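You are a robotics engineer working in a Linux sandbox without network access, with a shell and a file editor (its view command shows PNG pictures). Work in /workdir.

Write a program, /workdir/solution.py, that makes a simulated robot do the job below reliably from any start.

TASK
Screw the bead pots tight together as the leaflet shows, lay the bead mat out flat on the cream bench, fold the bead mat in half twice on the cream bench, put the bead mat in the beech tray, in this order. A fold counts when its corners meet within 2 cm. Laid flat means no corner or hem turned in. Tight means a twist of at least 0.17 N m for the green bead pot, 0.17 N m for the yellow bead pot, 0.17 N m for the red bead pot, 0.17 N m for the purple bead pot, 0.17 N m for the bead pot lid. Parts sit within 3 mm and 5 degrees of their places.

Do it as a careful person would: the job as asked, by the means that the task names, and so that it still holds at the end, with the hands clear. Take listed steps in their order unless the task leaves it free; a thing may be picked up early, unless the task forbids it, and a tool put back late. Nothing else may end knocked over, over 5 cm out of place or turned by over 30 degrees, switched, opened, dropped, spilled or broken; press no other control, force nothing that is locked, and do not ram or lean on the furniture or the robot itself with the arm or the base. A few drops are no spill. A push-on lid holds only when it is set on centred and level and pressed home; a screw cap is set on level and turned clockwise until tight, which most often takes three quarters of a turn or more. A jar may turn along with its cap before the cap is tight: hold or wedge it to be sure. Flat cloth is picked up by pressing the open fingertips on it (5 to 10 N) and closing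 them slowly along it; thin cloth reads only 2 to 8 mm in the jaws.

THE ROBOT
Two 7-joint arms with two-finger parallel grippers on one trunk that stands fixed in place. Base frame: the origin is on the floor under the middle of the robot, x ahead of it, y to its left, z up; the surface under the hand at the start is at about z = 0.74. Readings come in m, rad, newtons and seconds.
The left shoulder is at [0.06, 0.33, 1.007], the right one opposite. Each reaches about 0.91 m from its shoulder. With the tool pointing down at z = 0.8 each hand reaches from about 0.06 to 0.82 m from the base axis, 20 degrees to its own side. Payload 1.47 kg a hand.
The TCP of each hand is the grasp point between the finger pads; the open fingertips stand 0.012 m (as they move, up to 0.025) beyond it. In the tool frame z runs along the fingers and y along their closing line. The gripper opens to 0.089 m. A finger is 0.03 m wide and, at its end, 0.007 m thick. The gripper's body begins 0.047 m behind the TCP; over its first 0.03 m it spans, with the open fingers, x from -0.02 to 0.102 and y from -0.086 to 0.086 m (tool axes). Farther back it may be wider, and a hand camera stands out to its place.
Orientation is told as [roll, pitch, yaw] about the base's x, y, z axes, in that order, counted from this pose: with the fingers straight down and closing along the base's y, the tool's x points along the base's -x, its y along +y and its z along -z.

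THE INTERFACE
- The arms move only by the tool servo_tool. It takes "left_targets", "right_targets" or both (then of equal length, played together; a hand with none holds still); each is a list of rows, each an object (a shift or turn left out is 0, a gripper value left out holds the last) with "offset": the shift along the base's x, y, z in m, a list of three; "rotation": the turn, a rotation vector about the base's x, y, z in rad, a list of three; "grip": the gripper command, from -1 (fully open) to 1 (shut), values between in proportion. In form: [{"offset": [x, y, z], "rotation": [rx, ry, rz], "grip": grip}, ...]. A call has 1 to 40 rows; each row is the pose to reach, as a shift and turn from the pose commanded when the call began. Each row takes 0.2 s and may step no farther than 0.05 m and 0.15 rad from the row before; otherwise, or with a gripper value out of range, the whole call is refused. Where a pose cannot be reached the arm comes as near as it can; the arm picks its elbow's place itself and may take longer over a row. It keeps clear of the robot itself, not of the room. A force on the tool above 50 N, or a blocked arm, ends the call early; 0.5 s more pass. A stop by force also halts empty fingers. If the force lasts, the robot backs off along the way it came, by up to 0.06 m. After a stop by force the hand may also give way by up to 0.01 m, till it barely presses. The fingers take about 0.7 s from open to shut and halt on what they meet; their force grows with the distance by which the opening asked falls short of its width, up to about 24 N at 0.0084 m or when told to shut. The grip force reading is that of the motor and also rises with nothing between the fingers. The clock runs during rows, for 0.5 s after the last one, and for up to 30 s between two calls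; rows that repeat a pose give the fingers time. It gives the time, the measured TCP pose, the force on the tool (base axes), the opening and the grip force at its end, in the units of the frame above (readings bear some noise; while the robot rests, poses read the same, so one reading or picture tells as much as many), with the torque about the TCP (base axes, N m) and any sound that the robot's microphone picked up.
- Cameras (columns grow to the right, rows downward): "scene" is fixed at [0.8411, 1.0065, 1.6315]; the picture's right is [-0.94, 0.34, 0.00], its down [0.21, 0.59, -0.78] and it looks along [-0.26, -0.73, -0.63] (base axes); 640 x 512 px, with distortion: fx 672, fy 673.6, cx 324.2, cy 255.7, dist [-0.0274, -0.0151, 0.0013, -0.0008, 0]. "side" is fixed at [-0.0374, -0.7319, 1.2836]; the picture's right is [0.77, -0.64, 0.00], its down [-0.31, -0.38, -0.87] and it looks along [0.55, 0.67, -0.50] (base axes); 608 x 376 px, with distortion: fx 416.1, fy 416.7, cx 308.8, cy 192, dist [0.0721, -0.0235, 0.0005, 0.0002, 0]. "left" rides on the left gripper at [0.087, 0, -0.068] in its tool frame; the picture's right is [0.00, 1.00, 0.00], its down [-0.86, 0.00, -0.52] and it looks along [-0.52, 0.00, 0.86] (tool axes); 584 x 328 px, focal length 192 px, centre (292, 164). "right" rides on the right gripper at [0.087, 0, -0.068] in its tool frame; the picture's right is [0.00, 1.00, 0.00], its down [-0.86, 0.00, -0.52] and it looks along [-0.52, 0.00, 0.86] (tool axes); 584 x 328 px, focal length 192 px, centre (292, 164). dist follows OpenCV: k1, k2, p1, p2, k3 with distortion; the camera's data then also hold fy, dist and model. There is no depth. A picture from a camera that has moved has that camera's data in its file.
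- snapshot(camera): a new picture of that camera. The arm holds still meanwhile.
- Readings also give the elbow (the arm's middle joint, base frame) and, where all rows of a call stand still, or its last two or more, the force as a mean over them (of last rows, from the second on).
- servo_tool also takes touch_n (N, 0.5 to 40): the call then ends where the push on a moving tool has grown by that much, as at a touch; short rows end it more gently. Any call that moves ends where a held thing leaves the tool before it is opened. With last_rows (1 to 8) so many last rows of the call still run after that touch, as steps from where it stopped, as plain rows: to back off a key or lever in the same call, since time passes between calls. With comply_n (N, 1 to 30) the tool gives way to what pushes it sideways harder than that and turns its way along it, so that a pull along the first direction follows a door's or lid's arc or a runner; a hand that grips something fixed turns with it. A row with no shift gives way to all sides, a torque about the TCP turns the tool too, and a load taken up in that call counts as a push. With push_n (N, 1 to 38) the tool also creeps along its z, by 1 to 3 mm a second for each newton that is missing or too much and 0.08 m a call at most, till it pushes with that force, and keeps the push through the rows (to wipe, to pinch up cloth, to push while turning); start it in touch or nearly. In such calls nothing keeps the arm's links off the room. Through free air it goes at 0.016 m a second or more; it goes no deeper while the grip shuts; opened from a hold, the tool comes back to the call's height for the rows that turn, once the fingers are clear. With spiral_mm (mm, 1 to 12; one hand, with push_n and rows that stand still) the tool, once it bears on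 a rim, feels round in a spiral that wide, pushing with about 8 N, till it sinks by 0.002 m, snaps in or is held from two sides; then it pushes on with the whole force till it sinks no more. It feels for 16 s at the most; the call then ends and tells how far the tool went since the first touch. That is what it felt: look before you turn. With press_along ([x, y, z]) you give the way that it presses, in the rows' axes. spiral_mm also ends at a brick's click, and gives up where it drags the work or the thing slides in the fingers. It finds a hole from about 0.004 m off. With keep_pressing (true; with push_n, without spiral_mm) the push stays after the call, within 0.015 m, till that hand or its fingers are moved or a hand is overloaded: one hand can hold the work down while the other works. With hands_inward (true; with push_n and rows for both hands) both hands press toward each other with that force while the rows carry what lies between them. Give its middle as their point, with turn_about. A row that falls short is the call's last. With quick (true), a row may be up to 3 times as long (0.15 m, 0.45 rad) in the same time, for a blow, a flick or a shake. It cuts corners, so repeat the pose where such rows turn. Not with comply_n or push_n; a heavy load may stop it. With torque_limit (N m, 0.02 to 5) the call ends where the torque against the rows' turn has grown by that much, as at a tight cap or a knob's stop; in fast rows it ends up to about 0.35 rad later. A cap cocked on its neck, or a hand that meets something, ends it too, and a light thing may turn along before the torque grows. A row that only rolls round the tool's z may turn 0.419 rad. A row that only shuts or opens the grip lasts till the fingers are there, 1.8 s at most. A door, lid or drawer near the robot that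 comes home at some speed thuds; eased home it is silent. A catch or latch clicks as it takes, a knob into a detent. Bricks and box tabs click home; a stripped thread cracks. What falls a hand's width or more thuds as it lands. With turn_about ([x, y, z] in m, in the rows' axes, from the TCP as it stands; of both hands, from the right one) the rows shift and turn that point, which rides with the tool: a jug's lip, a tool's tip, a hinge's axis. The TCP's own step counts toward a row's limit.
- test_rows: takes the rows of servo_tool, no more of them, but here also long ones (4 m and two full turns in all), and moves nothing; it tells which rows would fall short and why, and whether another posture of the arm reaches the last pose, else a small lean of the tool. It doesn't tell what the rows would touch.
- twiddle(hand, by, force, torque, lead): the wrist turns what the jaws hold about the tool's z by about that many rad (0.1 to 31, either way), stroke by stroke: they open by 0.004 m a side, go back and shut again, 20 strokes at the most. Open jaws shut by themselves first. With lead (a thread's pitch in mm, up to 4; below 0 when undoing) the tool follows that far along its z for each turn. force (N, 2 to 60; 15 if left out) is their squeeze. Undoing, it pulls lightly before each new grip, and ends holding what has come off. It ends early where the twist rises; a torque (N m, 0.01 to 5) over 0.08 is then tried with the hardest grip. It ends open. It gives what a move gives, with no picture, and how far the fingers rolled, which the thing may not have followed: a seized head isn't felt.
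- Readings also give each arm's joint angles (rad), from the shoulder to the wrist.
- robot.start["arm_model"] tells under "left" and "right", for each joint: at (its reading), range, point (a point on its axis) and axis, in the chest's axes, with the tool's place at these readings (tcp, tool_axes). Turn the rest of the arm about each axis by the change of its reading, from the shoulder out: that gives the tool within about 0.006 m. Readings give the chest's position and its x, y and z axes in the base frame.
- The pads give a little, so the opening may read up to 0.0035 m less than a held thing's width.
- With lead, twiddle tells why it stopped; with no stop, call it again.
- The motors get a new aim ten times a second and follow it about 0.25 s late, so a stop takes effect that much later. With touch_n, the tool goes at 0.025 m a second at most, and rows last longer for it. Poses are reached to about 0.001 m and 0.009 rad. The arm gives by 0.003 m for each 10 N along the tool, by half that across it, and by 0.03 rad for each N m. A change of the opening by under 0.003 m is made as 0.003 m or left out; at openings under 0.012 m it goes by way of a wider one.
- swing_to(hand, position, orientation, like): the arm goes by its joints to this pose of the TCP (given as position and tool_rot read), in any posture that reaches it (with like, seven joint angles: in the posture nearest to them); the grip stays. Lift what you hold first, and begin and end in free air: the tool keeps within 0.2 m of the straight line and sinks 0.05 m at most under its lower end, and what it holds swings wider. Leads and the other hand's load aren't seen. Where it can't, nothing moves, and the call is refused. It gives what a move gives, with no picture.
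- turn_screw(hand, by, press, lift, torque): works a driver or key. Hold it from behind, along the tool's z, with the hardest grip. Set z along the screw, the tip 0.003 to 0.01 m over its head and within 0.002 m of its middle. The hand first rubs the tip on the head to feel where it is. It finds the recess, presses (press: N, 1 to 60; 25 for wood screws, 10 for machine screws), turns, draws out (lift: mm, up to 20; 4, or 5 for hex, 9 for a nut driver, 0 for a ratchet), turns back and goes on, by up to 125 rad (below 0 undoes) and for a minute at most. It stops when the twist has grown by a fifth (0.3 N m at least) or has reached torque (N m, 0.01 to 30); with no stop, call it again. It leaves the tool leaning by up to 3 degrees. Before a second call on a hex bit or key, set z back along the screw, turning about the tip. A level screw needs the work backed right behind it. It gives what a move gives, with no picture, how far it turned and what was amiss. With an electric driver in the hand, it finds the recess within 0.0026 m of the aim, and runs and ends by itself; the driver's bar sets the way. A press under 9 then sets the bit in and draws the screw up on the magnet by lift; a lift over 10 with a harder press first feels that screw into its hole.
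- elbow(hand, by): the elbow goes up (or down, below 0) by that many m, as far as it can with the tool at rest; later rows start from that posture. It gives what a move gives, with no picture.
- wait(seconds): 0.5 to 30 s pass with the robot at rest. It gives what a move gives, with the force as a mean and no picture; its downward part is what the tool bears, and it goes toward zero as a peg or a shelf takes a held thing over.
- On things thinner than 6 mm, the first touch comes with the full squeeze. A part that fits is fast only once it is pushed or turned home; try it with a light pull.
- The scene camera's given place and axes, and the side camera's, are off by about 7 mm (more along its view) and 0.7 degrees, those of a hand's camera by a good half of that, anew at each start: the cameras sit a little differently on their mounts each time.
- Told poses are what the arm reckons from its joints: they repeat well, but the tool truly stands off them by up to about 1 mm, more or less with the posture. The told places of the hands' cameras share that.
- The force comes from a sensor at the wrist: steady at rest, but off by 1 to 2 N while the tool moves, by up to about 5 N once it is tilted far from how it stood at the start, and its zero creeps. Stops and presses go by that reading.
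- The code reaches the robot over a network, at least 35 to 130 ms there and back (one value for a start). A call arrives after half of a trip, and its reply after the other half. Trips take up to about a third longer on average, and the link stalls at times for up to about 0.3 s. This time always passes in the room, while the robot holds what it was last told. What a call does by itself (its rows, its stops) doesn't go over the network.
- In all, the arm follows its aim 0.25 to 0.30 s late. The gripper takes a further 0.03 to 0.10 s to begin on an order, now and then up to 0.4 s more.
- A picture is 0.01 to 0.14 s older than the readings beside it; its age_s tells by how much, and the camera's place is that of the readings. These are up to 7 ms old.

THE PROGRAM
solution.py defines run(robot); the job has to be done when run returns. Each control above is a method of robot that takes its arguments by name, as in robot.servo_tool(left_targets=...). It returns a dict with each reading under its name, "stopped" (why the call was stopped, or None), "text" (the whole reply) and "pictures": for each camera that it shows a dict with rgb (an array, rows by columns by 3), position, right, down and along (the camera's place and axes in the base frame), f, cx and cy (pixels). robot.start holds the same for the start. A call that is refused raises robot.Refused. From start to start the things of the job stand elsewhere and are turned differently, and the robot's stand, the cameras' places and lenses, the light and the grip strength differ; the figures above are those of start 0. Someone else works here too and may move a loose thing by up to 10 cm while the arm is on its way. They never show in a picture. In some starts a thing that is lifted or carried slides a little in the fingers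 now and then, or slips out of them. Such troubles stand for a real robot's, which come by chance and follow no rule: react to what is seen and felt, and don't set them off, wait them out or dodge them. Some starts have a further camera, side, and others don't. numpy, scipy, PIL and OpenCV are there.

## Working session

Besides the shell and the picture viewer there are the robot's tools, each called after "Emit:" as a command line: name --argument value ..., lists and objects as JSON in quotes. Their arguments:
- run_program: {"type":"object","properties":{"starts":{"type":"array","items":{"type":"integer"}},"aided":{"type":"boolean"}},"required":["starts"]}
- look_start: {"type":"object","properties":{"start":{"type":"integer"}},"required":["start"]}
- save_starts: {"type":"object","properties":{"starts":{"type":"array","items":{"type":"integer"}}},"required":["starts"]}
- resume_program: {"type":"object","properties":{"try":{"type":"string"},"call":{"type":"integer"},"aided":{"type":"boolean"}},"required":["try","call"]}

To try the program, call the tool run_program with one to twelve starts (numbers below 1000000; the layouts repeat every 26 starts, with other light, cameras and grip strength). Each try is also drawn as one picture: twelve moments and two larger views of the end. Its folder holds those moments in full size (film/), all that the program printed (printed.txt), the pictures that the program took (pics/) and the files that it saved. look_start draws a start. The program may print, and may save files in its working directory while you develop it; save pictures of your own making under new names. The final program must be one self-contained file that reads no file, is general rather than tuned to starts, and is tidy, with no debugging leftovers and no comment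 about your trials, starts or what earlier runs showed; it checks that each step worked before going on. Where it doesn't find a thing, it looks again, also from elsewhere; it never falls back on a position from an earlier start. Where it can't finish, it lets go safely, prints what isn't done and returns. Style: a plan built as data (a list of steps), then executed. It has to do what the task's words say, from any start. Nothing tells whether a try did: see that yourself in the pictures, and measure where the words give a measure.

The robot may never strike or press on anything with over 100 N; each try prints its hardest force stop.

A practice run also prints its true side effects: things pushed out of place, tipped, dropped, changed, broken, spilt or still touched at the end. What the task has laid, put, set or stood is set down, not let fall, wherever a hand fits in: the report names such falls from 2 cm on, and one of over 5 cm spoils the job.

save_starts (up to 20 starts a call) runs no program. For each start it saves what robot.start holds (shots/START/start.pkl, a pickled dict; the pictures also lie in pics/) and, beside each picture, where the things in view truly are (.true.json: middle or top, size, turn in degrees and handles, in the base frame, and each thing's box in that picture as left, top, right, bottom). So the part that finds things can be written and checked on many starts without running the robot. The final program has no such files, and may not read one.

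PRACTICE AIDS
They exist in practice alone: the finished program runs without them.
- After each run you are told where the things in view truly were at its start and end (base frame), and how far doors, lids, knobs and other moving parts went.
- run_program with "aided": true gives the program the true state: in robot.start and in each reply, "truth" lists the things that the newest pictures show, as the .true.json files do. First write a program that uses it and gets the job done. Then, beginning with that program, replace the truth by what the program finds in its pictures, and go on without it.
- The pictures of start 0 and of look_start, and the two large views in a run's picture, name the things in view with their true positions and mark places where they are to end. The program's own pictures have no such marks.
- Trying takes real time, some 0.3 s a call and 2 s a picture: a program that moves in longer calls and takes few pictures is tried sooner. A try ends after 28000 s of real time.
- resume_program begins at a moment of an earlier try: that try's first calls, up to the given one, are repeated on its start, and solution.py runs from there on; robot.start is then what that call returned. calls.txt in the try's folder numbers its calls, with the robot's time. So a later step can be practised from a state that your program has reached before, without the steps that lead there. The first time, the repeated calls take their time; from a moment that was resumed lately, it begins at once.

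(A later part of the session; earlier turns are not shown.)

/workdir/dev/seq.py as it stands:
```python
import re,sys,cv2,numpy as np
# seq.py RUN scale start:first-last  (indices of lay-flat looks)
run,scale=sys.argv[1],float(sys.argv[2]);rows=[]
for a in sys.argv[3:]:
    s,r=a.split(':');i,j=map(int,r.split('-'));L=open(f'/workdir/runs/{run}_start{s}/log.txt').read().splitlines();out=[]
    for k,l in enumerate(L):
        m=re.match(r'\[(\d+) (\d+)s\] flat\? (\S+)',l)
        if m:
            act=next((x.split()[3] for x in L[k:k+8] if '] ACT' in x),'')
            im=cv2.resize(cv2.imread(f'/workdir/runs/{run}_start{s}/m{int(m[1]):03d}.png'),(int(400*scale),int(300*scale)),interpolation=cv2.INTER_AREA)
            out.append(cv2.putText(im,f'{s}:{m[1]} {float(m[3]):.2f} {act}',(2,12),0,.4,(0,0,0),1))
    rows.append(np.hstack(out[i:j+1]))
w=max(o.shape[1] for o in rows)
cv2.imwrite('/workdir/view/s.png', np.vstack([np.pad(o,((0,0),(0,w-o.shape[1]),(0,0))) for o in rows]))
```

View /workdir/view/s.png

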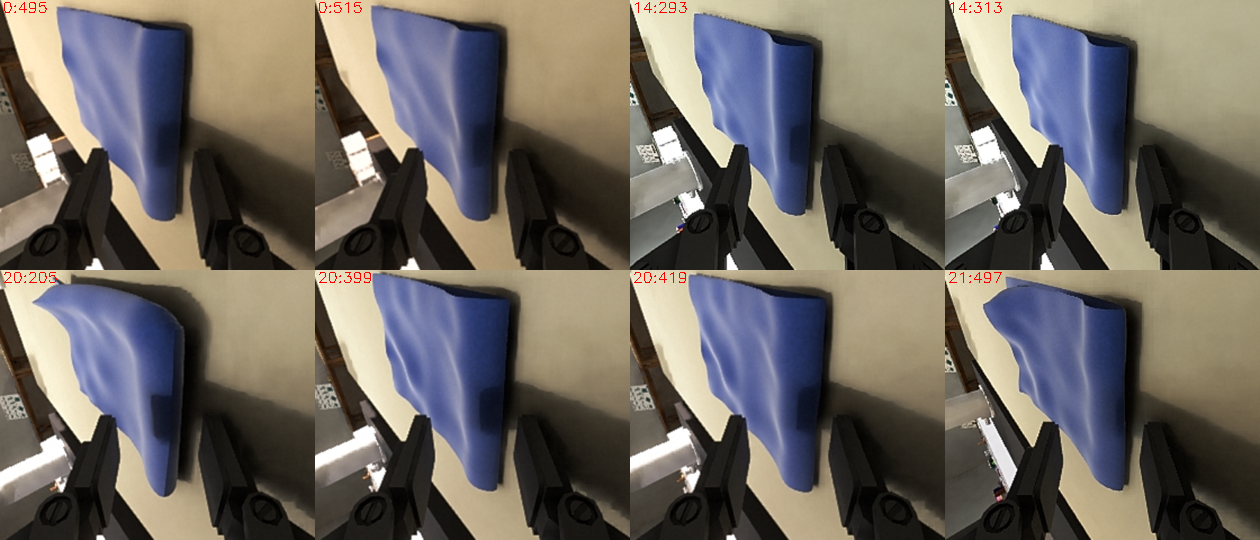

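```bash
cd /workdir; for s in 7 10; do echo == $s; grep -v -E "travel end|   fit|elbow" runs/078_start$s/log.txt | tail -16 | cut -c1-190; done; sed -n '/^def line_up/,/^def tighten/p' dev/src/60_pots.py
```

```text
== 7
[126 164s] search blue bead pot [ 0.382 -0.078] 0.4974
[126 164s] travel left [([0.3, 0.365, 0.97], 0.9)]
[128 168s] travel right [([0.435, -0.185, 0.96], 0.3)]
[130 171s] search blue bead pot [ 0.388 -0.075] 0.4426
[130 171s] travel right [([0.435, -0.485, 0.96], -0.5)]
[132 174s] search blue bead pot [ 0.388 -0.075] 0.4426
[132 174s] travel right [([0.3, -0.6, 0.97], -0.9)]
[133 176s] travel left [([0.595, 0.235, 0.96], -0.1)]
[135 179s] search blue bead pot [ 0.388 -0.075] 0.4426
[135 179s] travel left [([0.3, 0.365, 0.97], 0.9)]
[137 183s] travel right [([0.595, -0.605, 0.96], -0.6)]
[139 186s] search blue bead pot [ 0.388 -0.075] 0.4426
[139 186s] travel right [([0.315, -0.065, 0.96], 0.7)]
[141 190s] search blue bead pot [ 0.391 -0.075] 0.4549
[141 190s] TROUBLE no hand can get at the red bead pot
[145 197s] END B[392,-77,16]/0 26:21 26:270 27:82 top[0, 0]/0 open 0.3 top 48 d01,23,03,12,02,13 [129, 127, 106, 77, 192, 52] [[370,243,3],[377,114,1],[332,56,23],[417,148,1]] GAP 192 cpu 13
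== 10
[93 127s] travel left [([0.3, 0.46, 0.97], 0.9)]
[95 131s] travel right [([0.53, -0.09, 0.96], 0.4)]
[97 135s] search blue bead pot [0.372 0.143] 0.336
[97 135s] travel right [([0.53, -0.39, 0.96], -0.2)]
[99 138s] search blue bead pot [0.372 0.143] 0.336
[99 138s] travel right [([0.3, -0.6, 0.97], -0.9)]
[100 140s] travel left [([0.69, 0.33, 0.96], 0.1)]
[102 144s] search blue bead pot [0.372 0.143] 0.336
[102 144s] travel left [([0.3, 0.46, 0.97], 0.9)]
[104 148s] travel right [([0.69, -0.51, 0.96], -0.4)]
[106 152s] search blue bead pot [0.372 0.143] 0.336
[106 152s] travel right [([0.3, -0.6, 0.97], -0.9)]
[107 156s] travel left [([0.41, 0.03, 0.96], -0.6)]
[109 160s] search blue bead pot [0.579 0.068] 0.3334
[109 160s] TROUBLE the blue bead pot is nowhere to be seen
[113 166s] END B[399,-109,16]/0 26:201 27:180 top[0, 0]/0 open 0.23 top 54 d01,23,03,12,02,13 [124, 125, 66, 100, 187, 63] [[392,271,24],[462,170,5],[427,89,51],[422,212,29]] GAP 187 cpu 11.
def line_up(worker, side, part):
    """Brings the held part exactly over the tower; returns whether it did."""
    arms, scene = worker.arms, worker.scene
    hang = worker.hang[side]
    for _ in range(6):
        xy = scene.places[BLUE]
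        if side not in hands_for(xy):
            return False
        over = Pose(above(xy, scene.height(BLUE) + hang + 0.026), screwing_yaw(side, xy))
        if dist(arms.at(side), over.at) > 0.012 and not carry(worker, side, part, over):
            return False
        xy = worker.locate(side, BLUE, close=True)
        held, contrast = Outline(worker.look(side), [part], arms.at(side)[:2], arms.pose(side).height - hang).fit(0.006)
        note("line up", xy, off(BLUE, xy), "held", (held - arms.at(side)[:2]) * 1000, off(part, held), contrast)  # dev
        slid = (held - arms.at(side)[:2]) @ toward(over.yaw)
        if xy is None or contrast < 0.12 or abs(slid) > 0.003 or not holds(worker, side):
            return False
        if dist(xy, held) < 0.012:
            arms.go_exactly(side, over.over(xy - slid * toward(over.yaw)))
            return True
    return False


def turn_on(worker, side):
    """Sets the held part on the tower's neck and gives it a turn; returns whether the tower then hangs by it."""
    arms, scene = worker.arms, worker.scene
    expected = scene.top_of(BLUE)[1] + POT_PITCH + NECK + worker.hang[side]
    alone = arms.weigh(side)
    arms.go(side, arms.pose(side).raised(-0.037), step=0.004, touch_n=3)
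    arms.rows(side, [{}] * 4, push_n=10)
    first = arms.pose(side).height
    note("set on", round(first - expected, 4), arms.read(side, "ft_force"), state())  # dev
    if not holds(worker, side) or not -0.005 < first - expected < 0.0021:
        return False
    arms.roll({side: -4.5}, push_n=10)
    note("turned", round(first - arms.pose(side).height, 4), arms.read(side, "ft_force"), arms.read(side, "ft_torque"), state())  # dev
    turned = arms.pose(side).over(arms.at(side), first)
    arms.go(side, turned.raised(0.005), step=0.004)
    gain = arms.weigh(side) - alone
    note("weigh", gain, gain / len(scene.stack))  # dev
    if not holds(worker, side) or gain < 0.4 * POT_WEIGHT * len(scene.stack):
        return False
    arms.go(side, turned.raised(-0.007), step=0.003, touch_n=2)
    return True


def seat(arms, side):
    """Turns the part that has taken the thread on, stroke by stroke, till it resists."""
    start = arms.pose(side)
    for _ in range(3):
        arms.ease(side)
        arms.grip(side, 0.062)
        arms.roll({side: 2.8})
        arms.go_exactly(side, arms.pose(side).over(start.at, start.height + 0.001, pitch=0.0, roll=0.0))
        arms.grip(side, 0.0)
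        arms.rows(side, [{}] * 3, push_n=12)
        stopped = arms.roll({side: -2.8}, step=0.3, push_n=12, torque_limit=SEATING_TWIST)
        note("seated", arms.read(side, "ft_force"), arms.read(side, "ft_torque"), round(arms.pose(side).yaw - start.yaw, 2), bool(stopped), state())  # dev
        if stopped:
            return


def screw_on(worker, part):
    """Fetches a part and screws it on top of the tower."""
    arms, scene = worker.arms, worker.scene
    for _ in range(6):
        side = pick(worker, part, lambda: grasps(worker, part, hands_for(scene.places[BLUE]),
                                                 liked=lambda hand: screwing_yaw(hand, scene.places[BLUE])))
        if side is None:
            shift(worker, part, scene.places[BLUE])
        elif line_up(worker, side, part) and turn_on(worker, side):
            seat(arms, side)
            scene.stack.append(part)
            worker.moved(BLUE, arms.at(side))
            let_go(worker, side)
            return
        elif holds(worker, side):
            arms.go(side, arms.pose(side).raised(0.012))
            put_down(worker, side, part, free_place(scene, part, side, scene.places[BLUE], scene.places[BLUE]))
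            worker.search(BLUE)
    raise Trouble(f"the {part.name} would not go on")


def holder_poses(xy):
    """Where the right hand waits beside the tower, and where it holds the lowest pot."""
    back = toward(HOLDER.yaw)
    return [HOLDER.over(xy + back * distance) for distance in (0.085, 0.011)]


def tightening_place(scene, near):
```

```bash
cd /workdir; sed -n '/^def put_in_tray/,$p' /tmp/src_075/80_mat.py | grep -v "# dev" | head -40; cat dev/ex.sh; stat -c '%y %n' runs/06[2-9]_start4/log.txt runs/07[0-6]_start4/log.txt 2>/dev/null | cut -c12-19,36-; for r in runs/06[3-9]_start4 runs/07[0-6]_start4; do [ -f $r/log.txt ] && echo $r $(head -1 $r/log.txt | cut -c1-12) $(tail -1 $r/log.txt | cut -c1-12); done
```

```text
def put_in_tray(worker):
    """Lifts the packet by its folded corner, where all layers are joined, and trails it into the tray."""
    arms, tray = worker.arms, see_tray(worker)
    packet = see_mat(worker).box
    along, (_, out) = toward(packet.yaw), left_rim(tray)
    side = "right" if spare_reach("right", above(packet.centre, 0.03)) > REACH_MARGIN else "left"
    inward = unit(along + square_to(along))
    worker.rest(other_side(side))
    pinch(worker, {side: Pinch(packet.place(-packet.size / 2) + F2["deep"] * inward, square_to(inward), 0.085)})
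    diagonal = MAT_LONG / 2 * out + MAT_SHORT / 2 * square_to(out)
    way, end = -unit(diagonal), tray.centre - diagonal / 2 + 0.012 * unit(diagonal)
    pose = arms.pose(side)
    move_mat(worker, {side: [pose.raised(0.05), pose.over(packet.centre, 0.19)]}, step=0.02)
    hang_by_one(worker, side, end - 0.3 * way, 0.23, heading(out) - packet.yaw)
    pose = arms.pose(side)
    move_mat(worker, {side: [pose.over(end - back * way, height) for back, height in
                             ((0.27, 0.2), (0.16, 0.16), (0.06, 0.09), (0.015, 0.05), (0.0, DRAG_HEIGHT + TRAY_FLOOR))]},
             step=0.018, settle=1)
    release(worker, [side])
    worker.scene.mat_at = tray.centre
    shape = see_mat(worker, TRAY_FLOOR + 0.004)
    check_fold(shape, (MAT_LONG / 2, MAT_SHORT / 2))
    if tray.outside(shape.rim).max() > 0:
        raise Setback("the bead mat hangs over the tray's rim")


F2 = dict(dip=0.085, extra=-0.012, comply={}, deep=0.022)
#!/bin/bash
# ex.sh 'python statement': a resumed experiment
cd /workdir/dev; printf 'def MAIN(robot):\n    w = resumed(robot)\n    %s\n' "$1" > x/e5.py; python3 build.py x/lib.py x/bed.py x/f.py x/c4.py x/g.py x/e5.py
23:13:48 runs/063_start4/log.txt
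23:32:27 runs/064_start4/log.txt
23:40:08 runs/065_start4/log.txt
23:46:04 runs/066_start4/log.txt
00:43:11 runs/068_start4/log.txt
00:48:54 runs/069_start4/log.txt
00:58:06 runs/070_start4/log.txt
01:03:21 runs/071_start4/log.txt
01:09:29 runs/072_start4/log.txt
02:01:01 runs/073_start4/log.txt
02:26:09 runs/074_start4/log.txt
03:01:17 runs/075_start4/log.txt
03:26:05 runs/076_start4/log.txt
runs/063_start4 [11 11s] sur [405 801s] E
runs/064_start4 [3 441s] pin [11 452s] EN
runs/065_start4 [3 441s] pin [96 611s] EN
runs/066_start4 [6 441s] lop [82 577s] EN
runs/068_start4 [6 451s] str [41 500s] EN
runs/069_start4 [6 455s] lai [34 507s] EN
runs/070_start4 [6 451s] str [81 594s] EN
runs/071_start4 [6 453s] lai [58 550s] EN
runs/072_start4 [6 454s] lai [64 566s] EN
runs/073_start4 [0 0s] STEP [717 1253s]
runs/074_start4 [6 453s] lai [77 571s] EN
runs/075_start4 [11 11s] sur [469 901s] E
runs/076_start4 [6 454s] dra [26 489s] EN
```

```bash
cd /workdir; for s in 7 10; do echo == $s; grep -v -E "travel|   fit|elbow" runs/078_start$s/log.txt | grep -E -B7 -A8 "force|  ! " | cut -c1-200 | head -30; done; grep -h -E "set on|turned|weigh" runs/078_start{0,21}/log.txt | cut -c1-130 | head -18; sed -n '/^def screw_on/,$p' dev/src/60_pots.py | sed -n '/^def tightening_place/,$p' | grep -v "# dev"; sed -n '/def search/,/^def /p' dev/src/50_worker.py | grep -v "# dev"
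```

```text
== 7
[91 117s] STEP screw on the red bead pot
[96 129s] hover red bead pot left 4.66 0.0 0.074 [0.5033 0.0342] ('err', [0.3, -1.8])
[99 132s] down [0.5037 0.0341] ('err', [0.7, -1.9]) None
[105 140s] line up [ 0.5265 -0.1024] ('err', [-0.5, -1.4]) held [0.4375 0.1875] ('err', [0.5, -1.2]) 0.3613
[112 147s] set on 0.0005 [-2.4  1.8  9.7] B[527,-102,16]/0 26:21 26:270 29:207 top[0, 0]/0
[115 151s] turned 0.0015 [ 0.2 -1.6  9.1] [0.03 0.06 0.03] B[526,-106,16]/1 26:21 26:270 27:81 top[0, 1]/1
[117 153s] weigh -2.9 -0.9667
[119 157s]   ! servo_tool stopped in row 10 (left hand): the force on the tool passed its limit at 50 N (the readings are from after the stop); the commanded pose is now the measured one []
[126 164s] search blue bead pot [ 0.382 -0.078] 0.4974
[130 171s] search blue bead pot [ 0.388 -0.075] 0.4426
[132 174s] search blue bead pot [ 0.388 -0.075] 0.4426
[135 179s] search blue bead pot [ 0.388 -0.075] 0.4426
[139 186s] search blue bead pot [ 0.388 -0.075] 0.4426
[141 190s] search blue bead pot [ 0.391 -0.075] 0.4549
[141 190s] TROUBLE no hand can get at the red bead pot
[145 197s] END B[392,-77,16]/0 26:21 26:270 27:82 top[0, 0]/0 open 0.3 top 48 d01,23,03,12,02,13 [129, 127, 106, 77, 192, 52] [[370,243,3],[377,114,1],[332,56,23],[417,148,1]] GAP 192 cpu 13.9434
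== 10
[60 79s] STEP screw on the yellow bead pot
[65 92s] hover yellow bead pot left 4.63 0.0 0.074 [0.6873 0.2574] ('err', [1.3, 0.4])
[68 95s] down [0.6872 0.2563] ('err', [1.2, -0.7]) None
[74 104s] line up [ 0.5202 -0.0423] ('err', [1.2, -0.3]) held [0.9375 0.4375] ('err', [0.5, -0.3]) 0.3359
[80 110s] set on 0.0002 [-1.8  1.6 10.2] B[521,-43,15]/0 27:200 29:289 top[0, 0]/0
[83 114s] turned 0.0021 [ 0.2 -0.8  9.8] [0.24 0.08 0.04] B[522,-45,16]/0 26:200 27:180 top[0, 1]/0
[85 116s] weigh -0.7 -0.35
[87 120s]   ! servo_tool stopped in row 10 (left hand): the force on the tool passed its limit at 50 N (the readings are from after the stop); the commanded pose is now the measured one []
[93 127s] search blue bead pot [ 0.399 -0.103] 0.3461
[97 135s] search blue bead pot [0.372 0.143] 0.336
[99 138s] search blue bead pot [0.372 0.143] 0.336
[102 144s] search blue bead pot [0.372 0.143] 0.336
[106 152s] search blue bead pot [0.372 0.143] 0.336
[109 160s] search blue bead pot [0.579 0.068] 0.3334
[109 160s] TROUBLE the blue bead pot is nowhere to be seen
[113 166s] END B[399,-109,16]/0 26:201 27:180 top[0, 0]/0 open 0.23 top 54 d01,23,03,12,02,13 [124, 125, 66, 100, 187, 63] [[392,271,24],[462,170,5],[427,89,51],[422,212,29]] GAP 187 cpu 11.8349
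[48 80s] set on 0.0 [-1.9  2.6 10.5] B[416,-65,15]/0 30:318 top[0, 0]/0
[51 83s] turned 0.0018 [-0.3 -0.2  9.4] [0.23 0.16 0.04] B[415,-67,16]/0 26:209 top[0, 0]/0
[53 86s] weigh 1.0 1.0
[83 124s] set on 0.0004 [-2.8  2.4 10.8] B[416,-70,15]/0 27:296 29:168 top[0, 0]/0
[86 127s] turned 0.0021 [ 0.  -1.2  8.3] [0.18 0.12 0.04] B[416,-71,16]/0 26:297 27:60 top[0, 0]/0
[88 130s] weigh 1.5 0.75
[118 168s] set on 0.0006 [-1.2  2.9 10.3] B[417,-73,15]/0 27:297 26:146 29:9 top[0, -1]/0
[121 171s] turned 0.0022 [-0.3  1.   8.7] [0.14 0.06 0.05] B[417,-74,15]/0 27:297 26:146 27:265 top[0, 0]/0
[123 174s] weigh 1.6 0.5333
[152 215s] set on 0.001 [-2.9 -1.3 10.2] B[417,-75,16]/0 26:296 26:147 26:347 29:133 top[1, 0]/0
[155 218s] turned 0.0019 [ 1.4 -2.2  8.8] [-0.19 -0.04  0.03] B[418,-76,16]/1 26:297 26:146 27:348 27:18 top[-1, 1]/1
[157 221s] weigh 2.6 0.65
[200 283s] set on 0.0009 [-1.9  1.5 10. ] B[421,-76,16]/1 26:297 26:147 26:348 27:112 20:102 top[1, -2]/1
[203 286s] turned 0.0029 [0.2 1.  9.2] [ 0.12 -0.01  0.02] B[424,-77,15]/0 27:298 26:146 26:349 27:111 17:353 top[0, 0]/0
[205 290s] weigh 2.1 0.42
[464 718s] turned 0.45 Q[[-3,-4,0],[-1,-11,22],[1,-23,28]]
[46 74s] set on 0.0007 [-0.4 -0.3  6.8] B[402,-58,16]/0 29:123 top[0, 0]/0
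[49 77s] turned 0.0021 [0.9 0.  9.7] [-0.21  0.15  0.03] B[403,-58,16]/0 27:15 top[0, 0]/1
def tightening_place(scene, near):
    grid = Grid(scene.bench.low + 0.07, scene.bench.high - 0.07, 0.02)
    places = grid.points.reshape(-1, 2)
    places = places[(spare_reach("left", above(places, 0.22)) > 0.03) & (places[:, 0] > 0.34) & (places[:, 1] < 0.42)]

    def cost(xy):
        poses = holder_poses(xy)
        balls = np.concatenate([hand_balls(poses, FULL_OPENING).reshape(-1, 4), [(*above(xy, 0.02), 0.04)],
                                [(*above(xy, 0.2), 0.11)]])
        gap = min(scene.gap(balls, BLUE).min(), scene.mat_gap(balls).min())
        return (100 * max(0.02 - gap, 0) + 9 * (not reaches("right", *poses)) + dist(xy, near)
                + 2 * dist(xy, (0.47, 0.02)))

    return min(places, key=cost)


def tighten(worker):
    """One hand holds the lowest pot while the other twists the lid, which tightens every joint between them."""
    arms, scene = worker.arms, worker.scene
    for _ in range(5):
        if "left" not in hands_for(scene.places[BLUE]):
            shift(worker, BLUE, np.array([0.45, 0.1]))
        place = tightening_place(scene, scene.places[BLUE])
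        square = yaws_like("left", place, HOLDER.yaw)[-1]
        if not pick(worker, BLUE, lambda: grasps(worker, BLUE, ["left"], liked=lambda hand: square + 0.9)):
            continue
        standing = Pose(above(place, worker.hang["left"]), square + 0.9)
        waiting, holding = holder_poses(place)
        if carry(worker, "left", BLUE, standing.raised(0.008)):
            arms.go("left", standing.raised(-0.012), step=0.004, touch_n=3)
            worker.travel("right", waiting.raised(0.1))
            arms.go("right", waiting, step=0.025)
            arms.go("left", standing.over(place, arms.pose("left").height + TOWER_LIFT), step=0.012, settle=1)
            tight = holds(worker, "left") and twist_held(worker, holding, standing.raised(TOWER_LIFT), square - 0.8)
            arms.go("right", waiting, step=0.02)
            if holds(worker, "left"):
                arms.go("left", standing.raised(0.012), step=0.012)
            worker.rest("right")
            if holds(worker, "left"):
                put_down(worker, "left", BLUE, parking_place(scene) if tight else place)
            else:
                worker.hang["left"] = 0.0
                worker.search(BLUE)
            if tight:
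                return
    raise Trouble("the tower could not be tightened")


def regrip(arms, side, pose):
    arms.grip(side, 0.062)
    arms.roll({side: pose.yaw - arms.pose(side).yaw})
    arms.go_exactly(side, pose)
    arms.grip(side, 0.0)


def twist_held(worker, holding, lifted, last_yaw):
    """Shuts the right hand on the lifted tower and twists the lid with the left; returns whether it is tight."""
    arms, twist = worker.arms, 0.0
    if arms.go("right", holding, step=0.015, settle=1, touch_n=10):
        return False
    slack = arms.read("left", "ft_torque")[2]
    if abs(arms.grip("right", 0.0) - 2 * POT_RADIUS) < 0.004:
        for turn in range(30):
            if turn == 0 or arms.pose("left").yaw < last_yaw:
                regrip(arms, "left", lifted.raised(TOWER_DEPTH - LID_DEPTH))
            arms.roll({"left": -0.3 if twist < 0.25 else -0.15}, step=0.075, settle=1)
            twist = arms.read("left", "ft_torque")[2] - slack
            if twist > TIGHT_TWIST or any(abs(arms.opening(side) - 2 * POT_RADIUS) > 0.004 for side in SIDES):
                break
        regrip(arms, "left", lifted)
    arms.grip("right", FULL_OPENING)
    return twist > TIGHT_TWIST


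def parking_place(scene):
    """Where the finished tower is farthest from the work on the mat."""
    points, near, line = scene.grid.points, scene.bench.low[0], mat_line(scene)
    work = [Box(np.array([near + 0.18, line - 0.2]), np.array([0.40, 0.84])),
            Box(np.array([near + 0.1, line + 0.2]), np.array([0.26, 0.44]))]
    score = (np.min([np.minimum(box.outside(points), 0.22) for box in work] + [scene.from_mat], axis=0)
             + 3 * np.minimum(scene.room(points, BLUE), 0.06) - ~upright_reach("left", points))
    return scene.grid.best(score)[0]


def mat_line(scene):
    """The y about which the mat is laid out: as near straight ahead as the tray allows."""
    return max(0.0, scene.tray.corners[:, 1].max() + 0.23)


    def search(self, part):
        """Looks round the bench till a part is seen."""
        for side in SIDES:
            if self.arms.pose(side).height < 0.2:
                self.arms.go(side, self.arms.pose(side).over(self.arms.at(side), 0.21))
        views, grid = [], Grid(self.scene.bench.low, self.scene.bench.high, 0.003)
        for side, pose in self.lookouts():
            self.rest(other_side(side))
            self.travel(side, pose)
            views.append(self.look(side))
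            xy, sure = self.recognise(views, part, grid)
            if sure > 0.62:
                break
        if sure < 0.35:
            raise Trouble(f"the {part.name} is nowhere to be seen")
        self.moved(part, xy)

    def map_mat(self, views):
        """Notes where the heaped mat lies."""
        scene = self.scene
        covered = fused(views, scene.grid, mat_share, 0.02)[0] > 0.45
        if BLUE in scene.places:
            covered &= np.linalg.norm(scene.grid.points - scene.places[BLUE], axis=-1) > 0.036
        scene.note_mat(largest_patch(covered & (scene.leaflet.outside(scene.grid.points) > 0)))


def survey(worker):
```

```bash
cd /workdir; grep -E "  ! |SETBACK|setback|STEP|folded|lopsided|drawn|~" runs/078_start19/log.txt | cut -c1-190 | head -24; echo; grep -E "lopsided|drawn|  ! " runs/078_start3/log.txt | tail -6 | cut -c1-200; cd dev; rm -f ../view/s.png; python3 seq.py 078 0.62 3:2-6 13:5-9 13:10-13 5:2-6
```

```text
[29 56s]   ! servo_tool stopped in row 15 (right hand): the force on the tool passed its limit at 50 N (the readings are from after the stop); the commanded pose is now the measured one []
[41 82s]   ! servo_tool stopped in row 5 (left hand): the held thing left the tool; the commanded pose is now the measured one []
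[59 122s] STEP lay
[59 122s] STEP lay the bead mat out flat
[130 273s] STEP fold the bead mat once
[147 307s] lopsided [0. 4.] [0, 0]
[150 315s] drawn Q[[0,0,0],[0,0,0],[0,0,0]] 
[151 318s] STEP fold the bead mat again
[156 325s] folded? [1.  7.2] 0.52 5 Q[[0,0,0],[0,0,0],[0,0,0]] GAP 194
[156 325s] SETBACK gross
[156 325s] STEP lay the bead mat out flat
[193 400s]   ! servo_tool stopped in row 24 (left hand): the held thing left the tool; the commanded pose is now the measured one []
[193 400s] setback the bead mat slipped from the fingers
[195 402s]   ! servo_tool None ['left hand out of reach, approached as far as the arm can: row 1 (row 1: the arm is stretched; short by 0.022 m and 0.0 rad)']
[208 434s]   ! servo_tool None ['left hand out of reach, approached as far as the arm can: row 20 (row 20: the arm is stretched; short by 0.004 m and 0.105 rad)']
[209 435s]   ! servo_tool None ['left hand out of reach, approached as far as the arm can: row 1 (row 1: the arm is stretched; short by 0.002 m and 0.07 rad)']
[234 488s]   ! servo_tool stopped in row 3 (right hand): the force on the tool passed its limit at 51 N (the readings are from after the stop); the commanded pose is now the measured one []
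[259 529s]   ! servo_tool stopped in row 23 (right hand): the force on the tool passed its limit at 50 N (the readings are from after the stop); the commanded pose is now the measured one []
[259 529s] setback a hand could not follow its way with the bead mat
[289 574s]   ! servo_tool stopped in row 2 (right hand): the force on the tool passed its limit at 58 N (the readings are from after the stop); the commanded pose is now the measured one []
[378 745s]   ! servo_tool stopped in row 3 (right hand): the force on the tool passed its limit at 69 N (the readings are from after the stop); the commanded pose is now the measured one []
               ~~~~~~~~~~~~~~~~~~~~~~~~~~~~^^^^^^^^^^^^^

[41 82s]   ! servo_tool stopped in row 10 (left hand): the force on the tool passed its limit at 50 N (the readings are from after the stop); the commanded pose is now the measured one []
[47 98s]   ! servo_tool stopped in row 19 (right hand): the force on the tool passed its limit at 50 N (the readings are from after the stop); the commanded pose is now the measured one []
[427 758s] lopsided [-3. 10.] [8, 3]
[430 768s] drawn L[6,-11,16]R[-6,-19,15][[478,-162,1],[535,-485,1]] rim b0/1 t16/16
```

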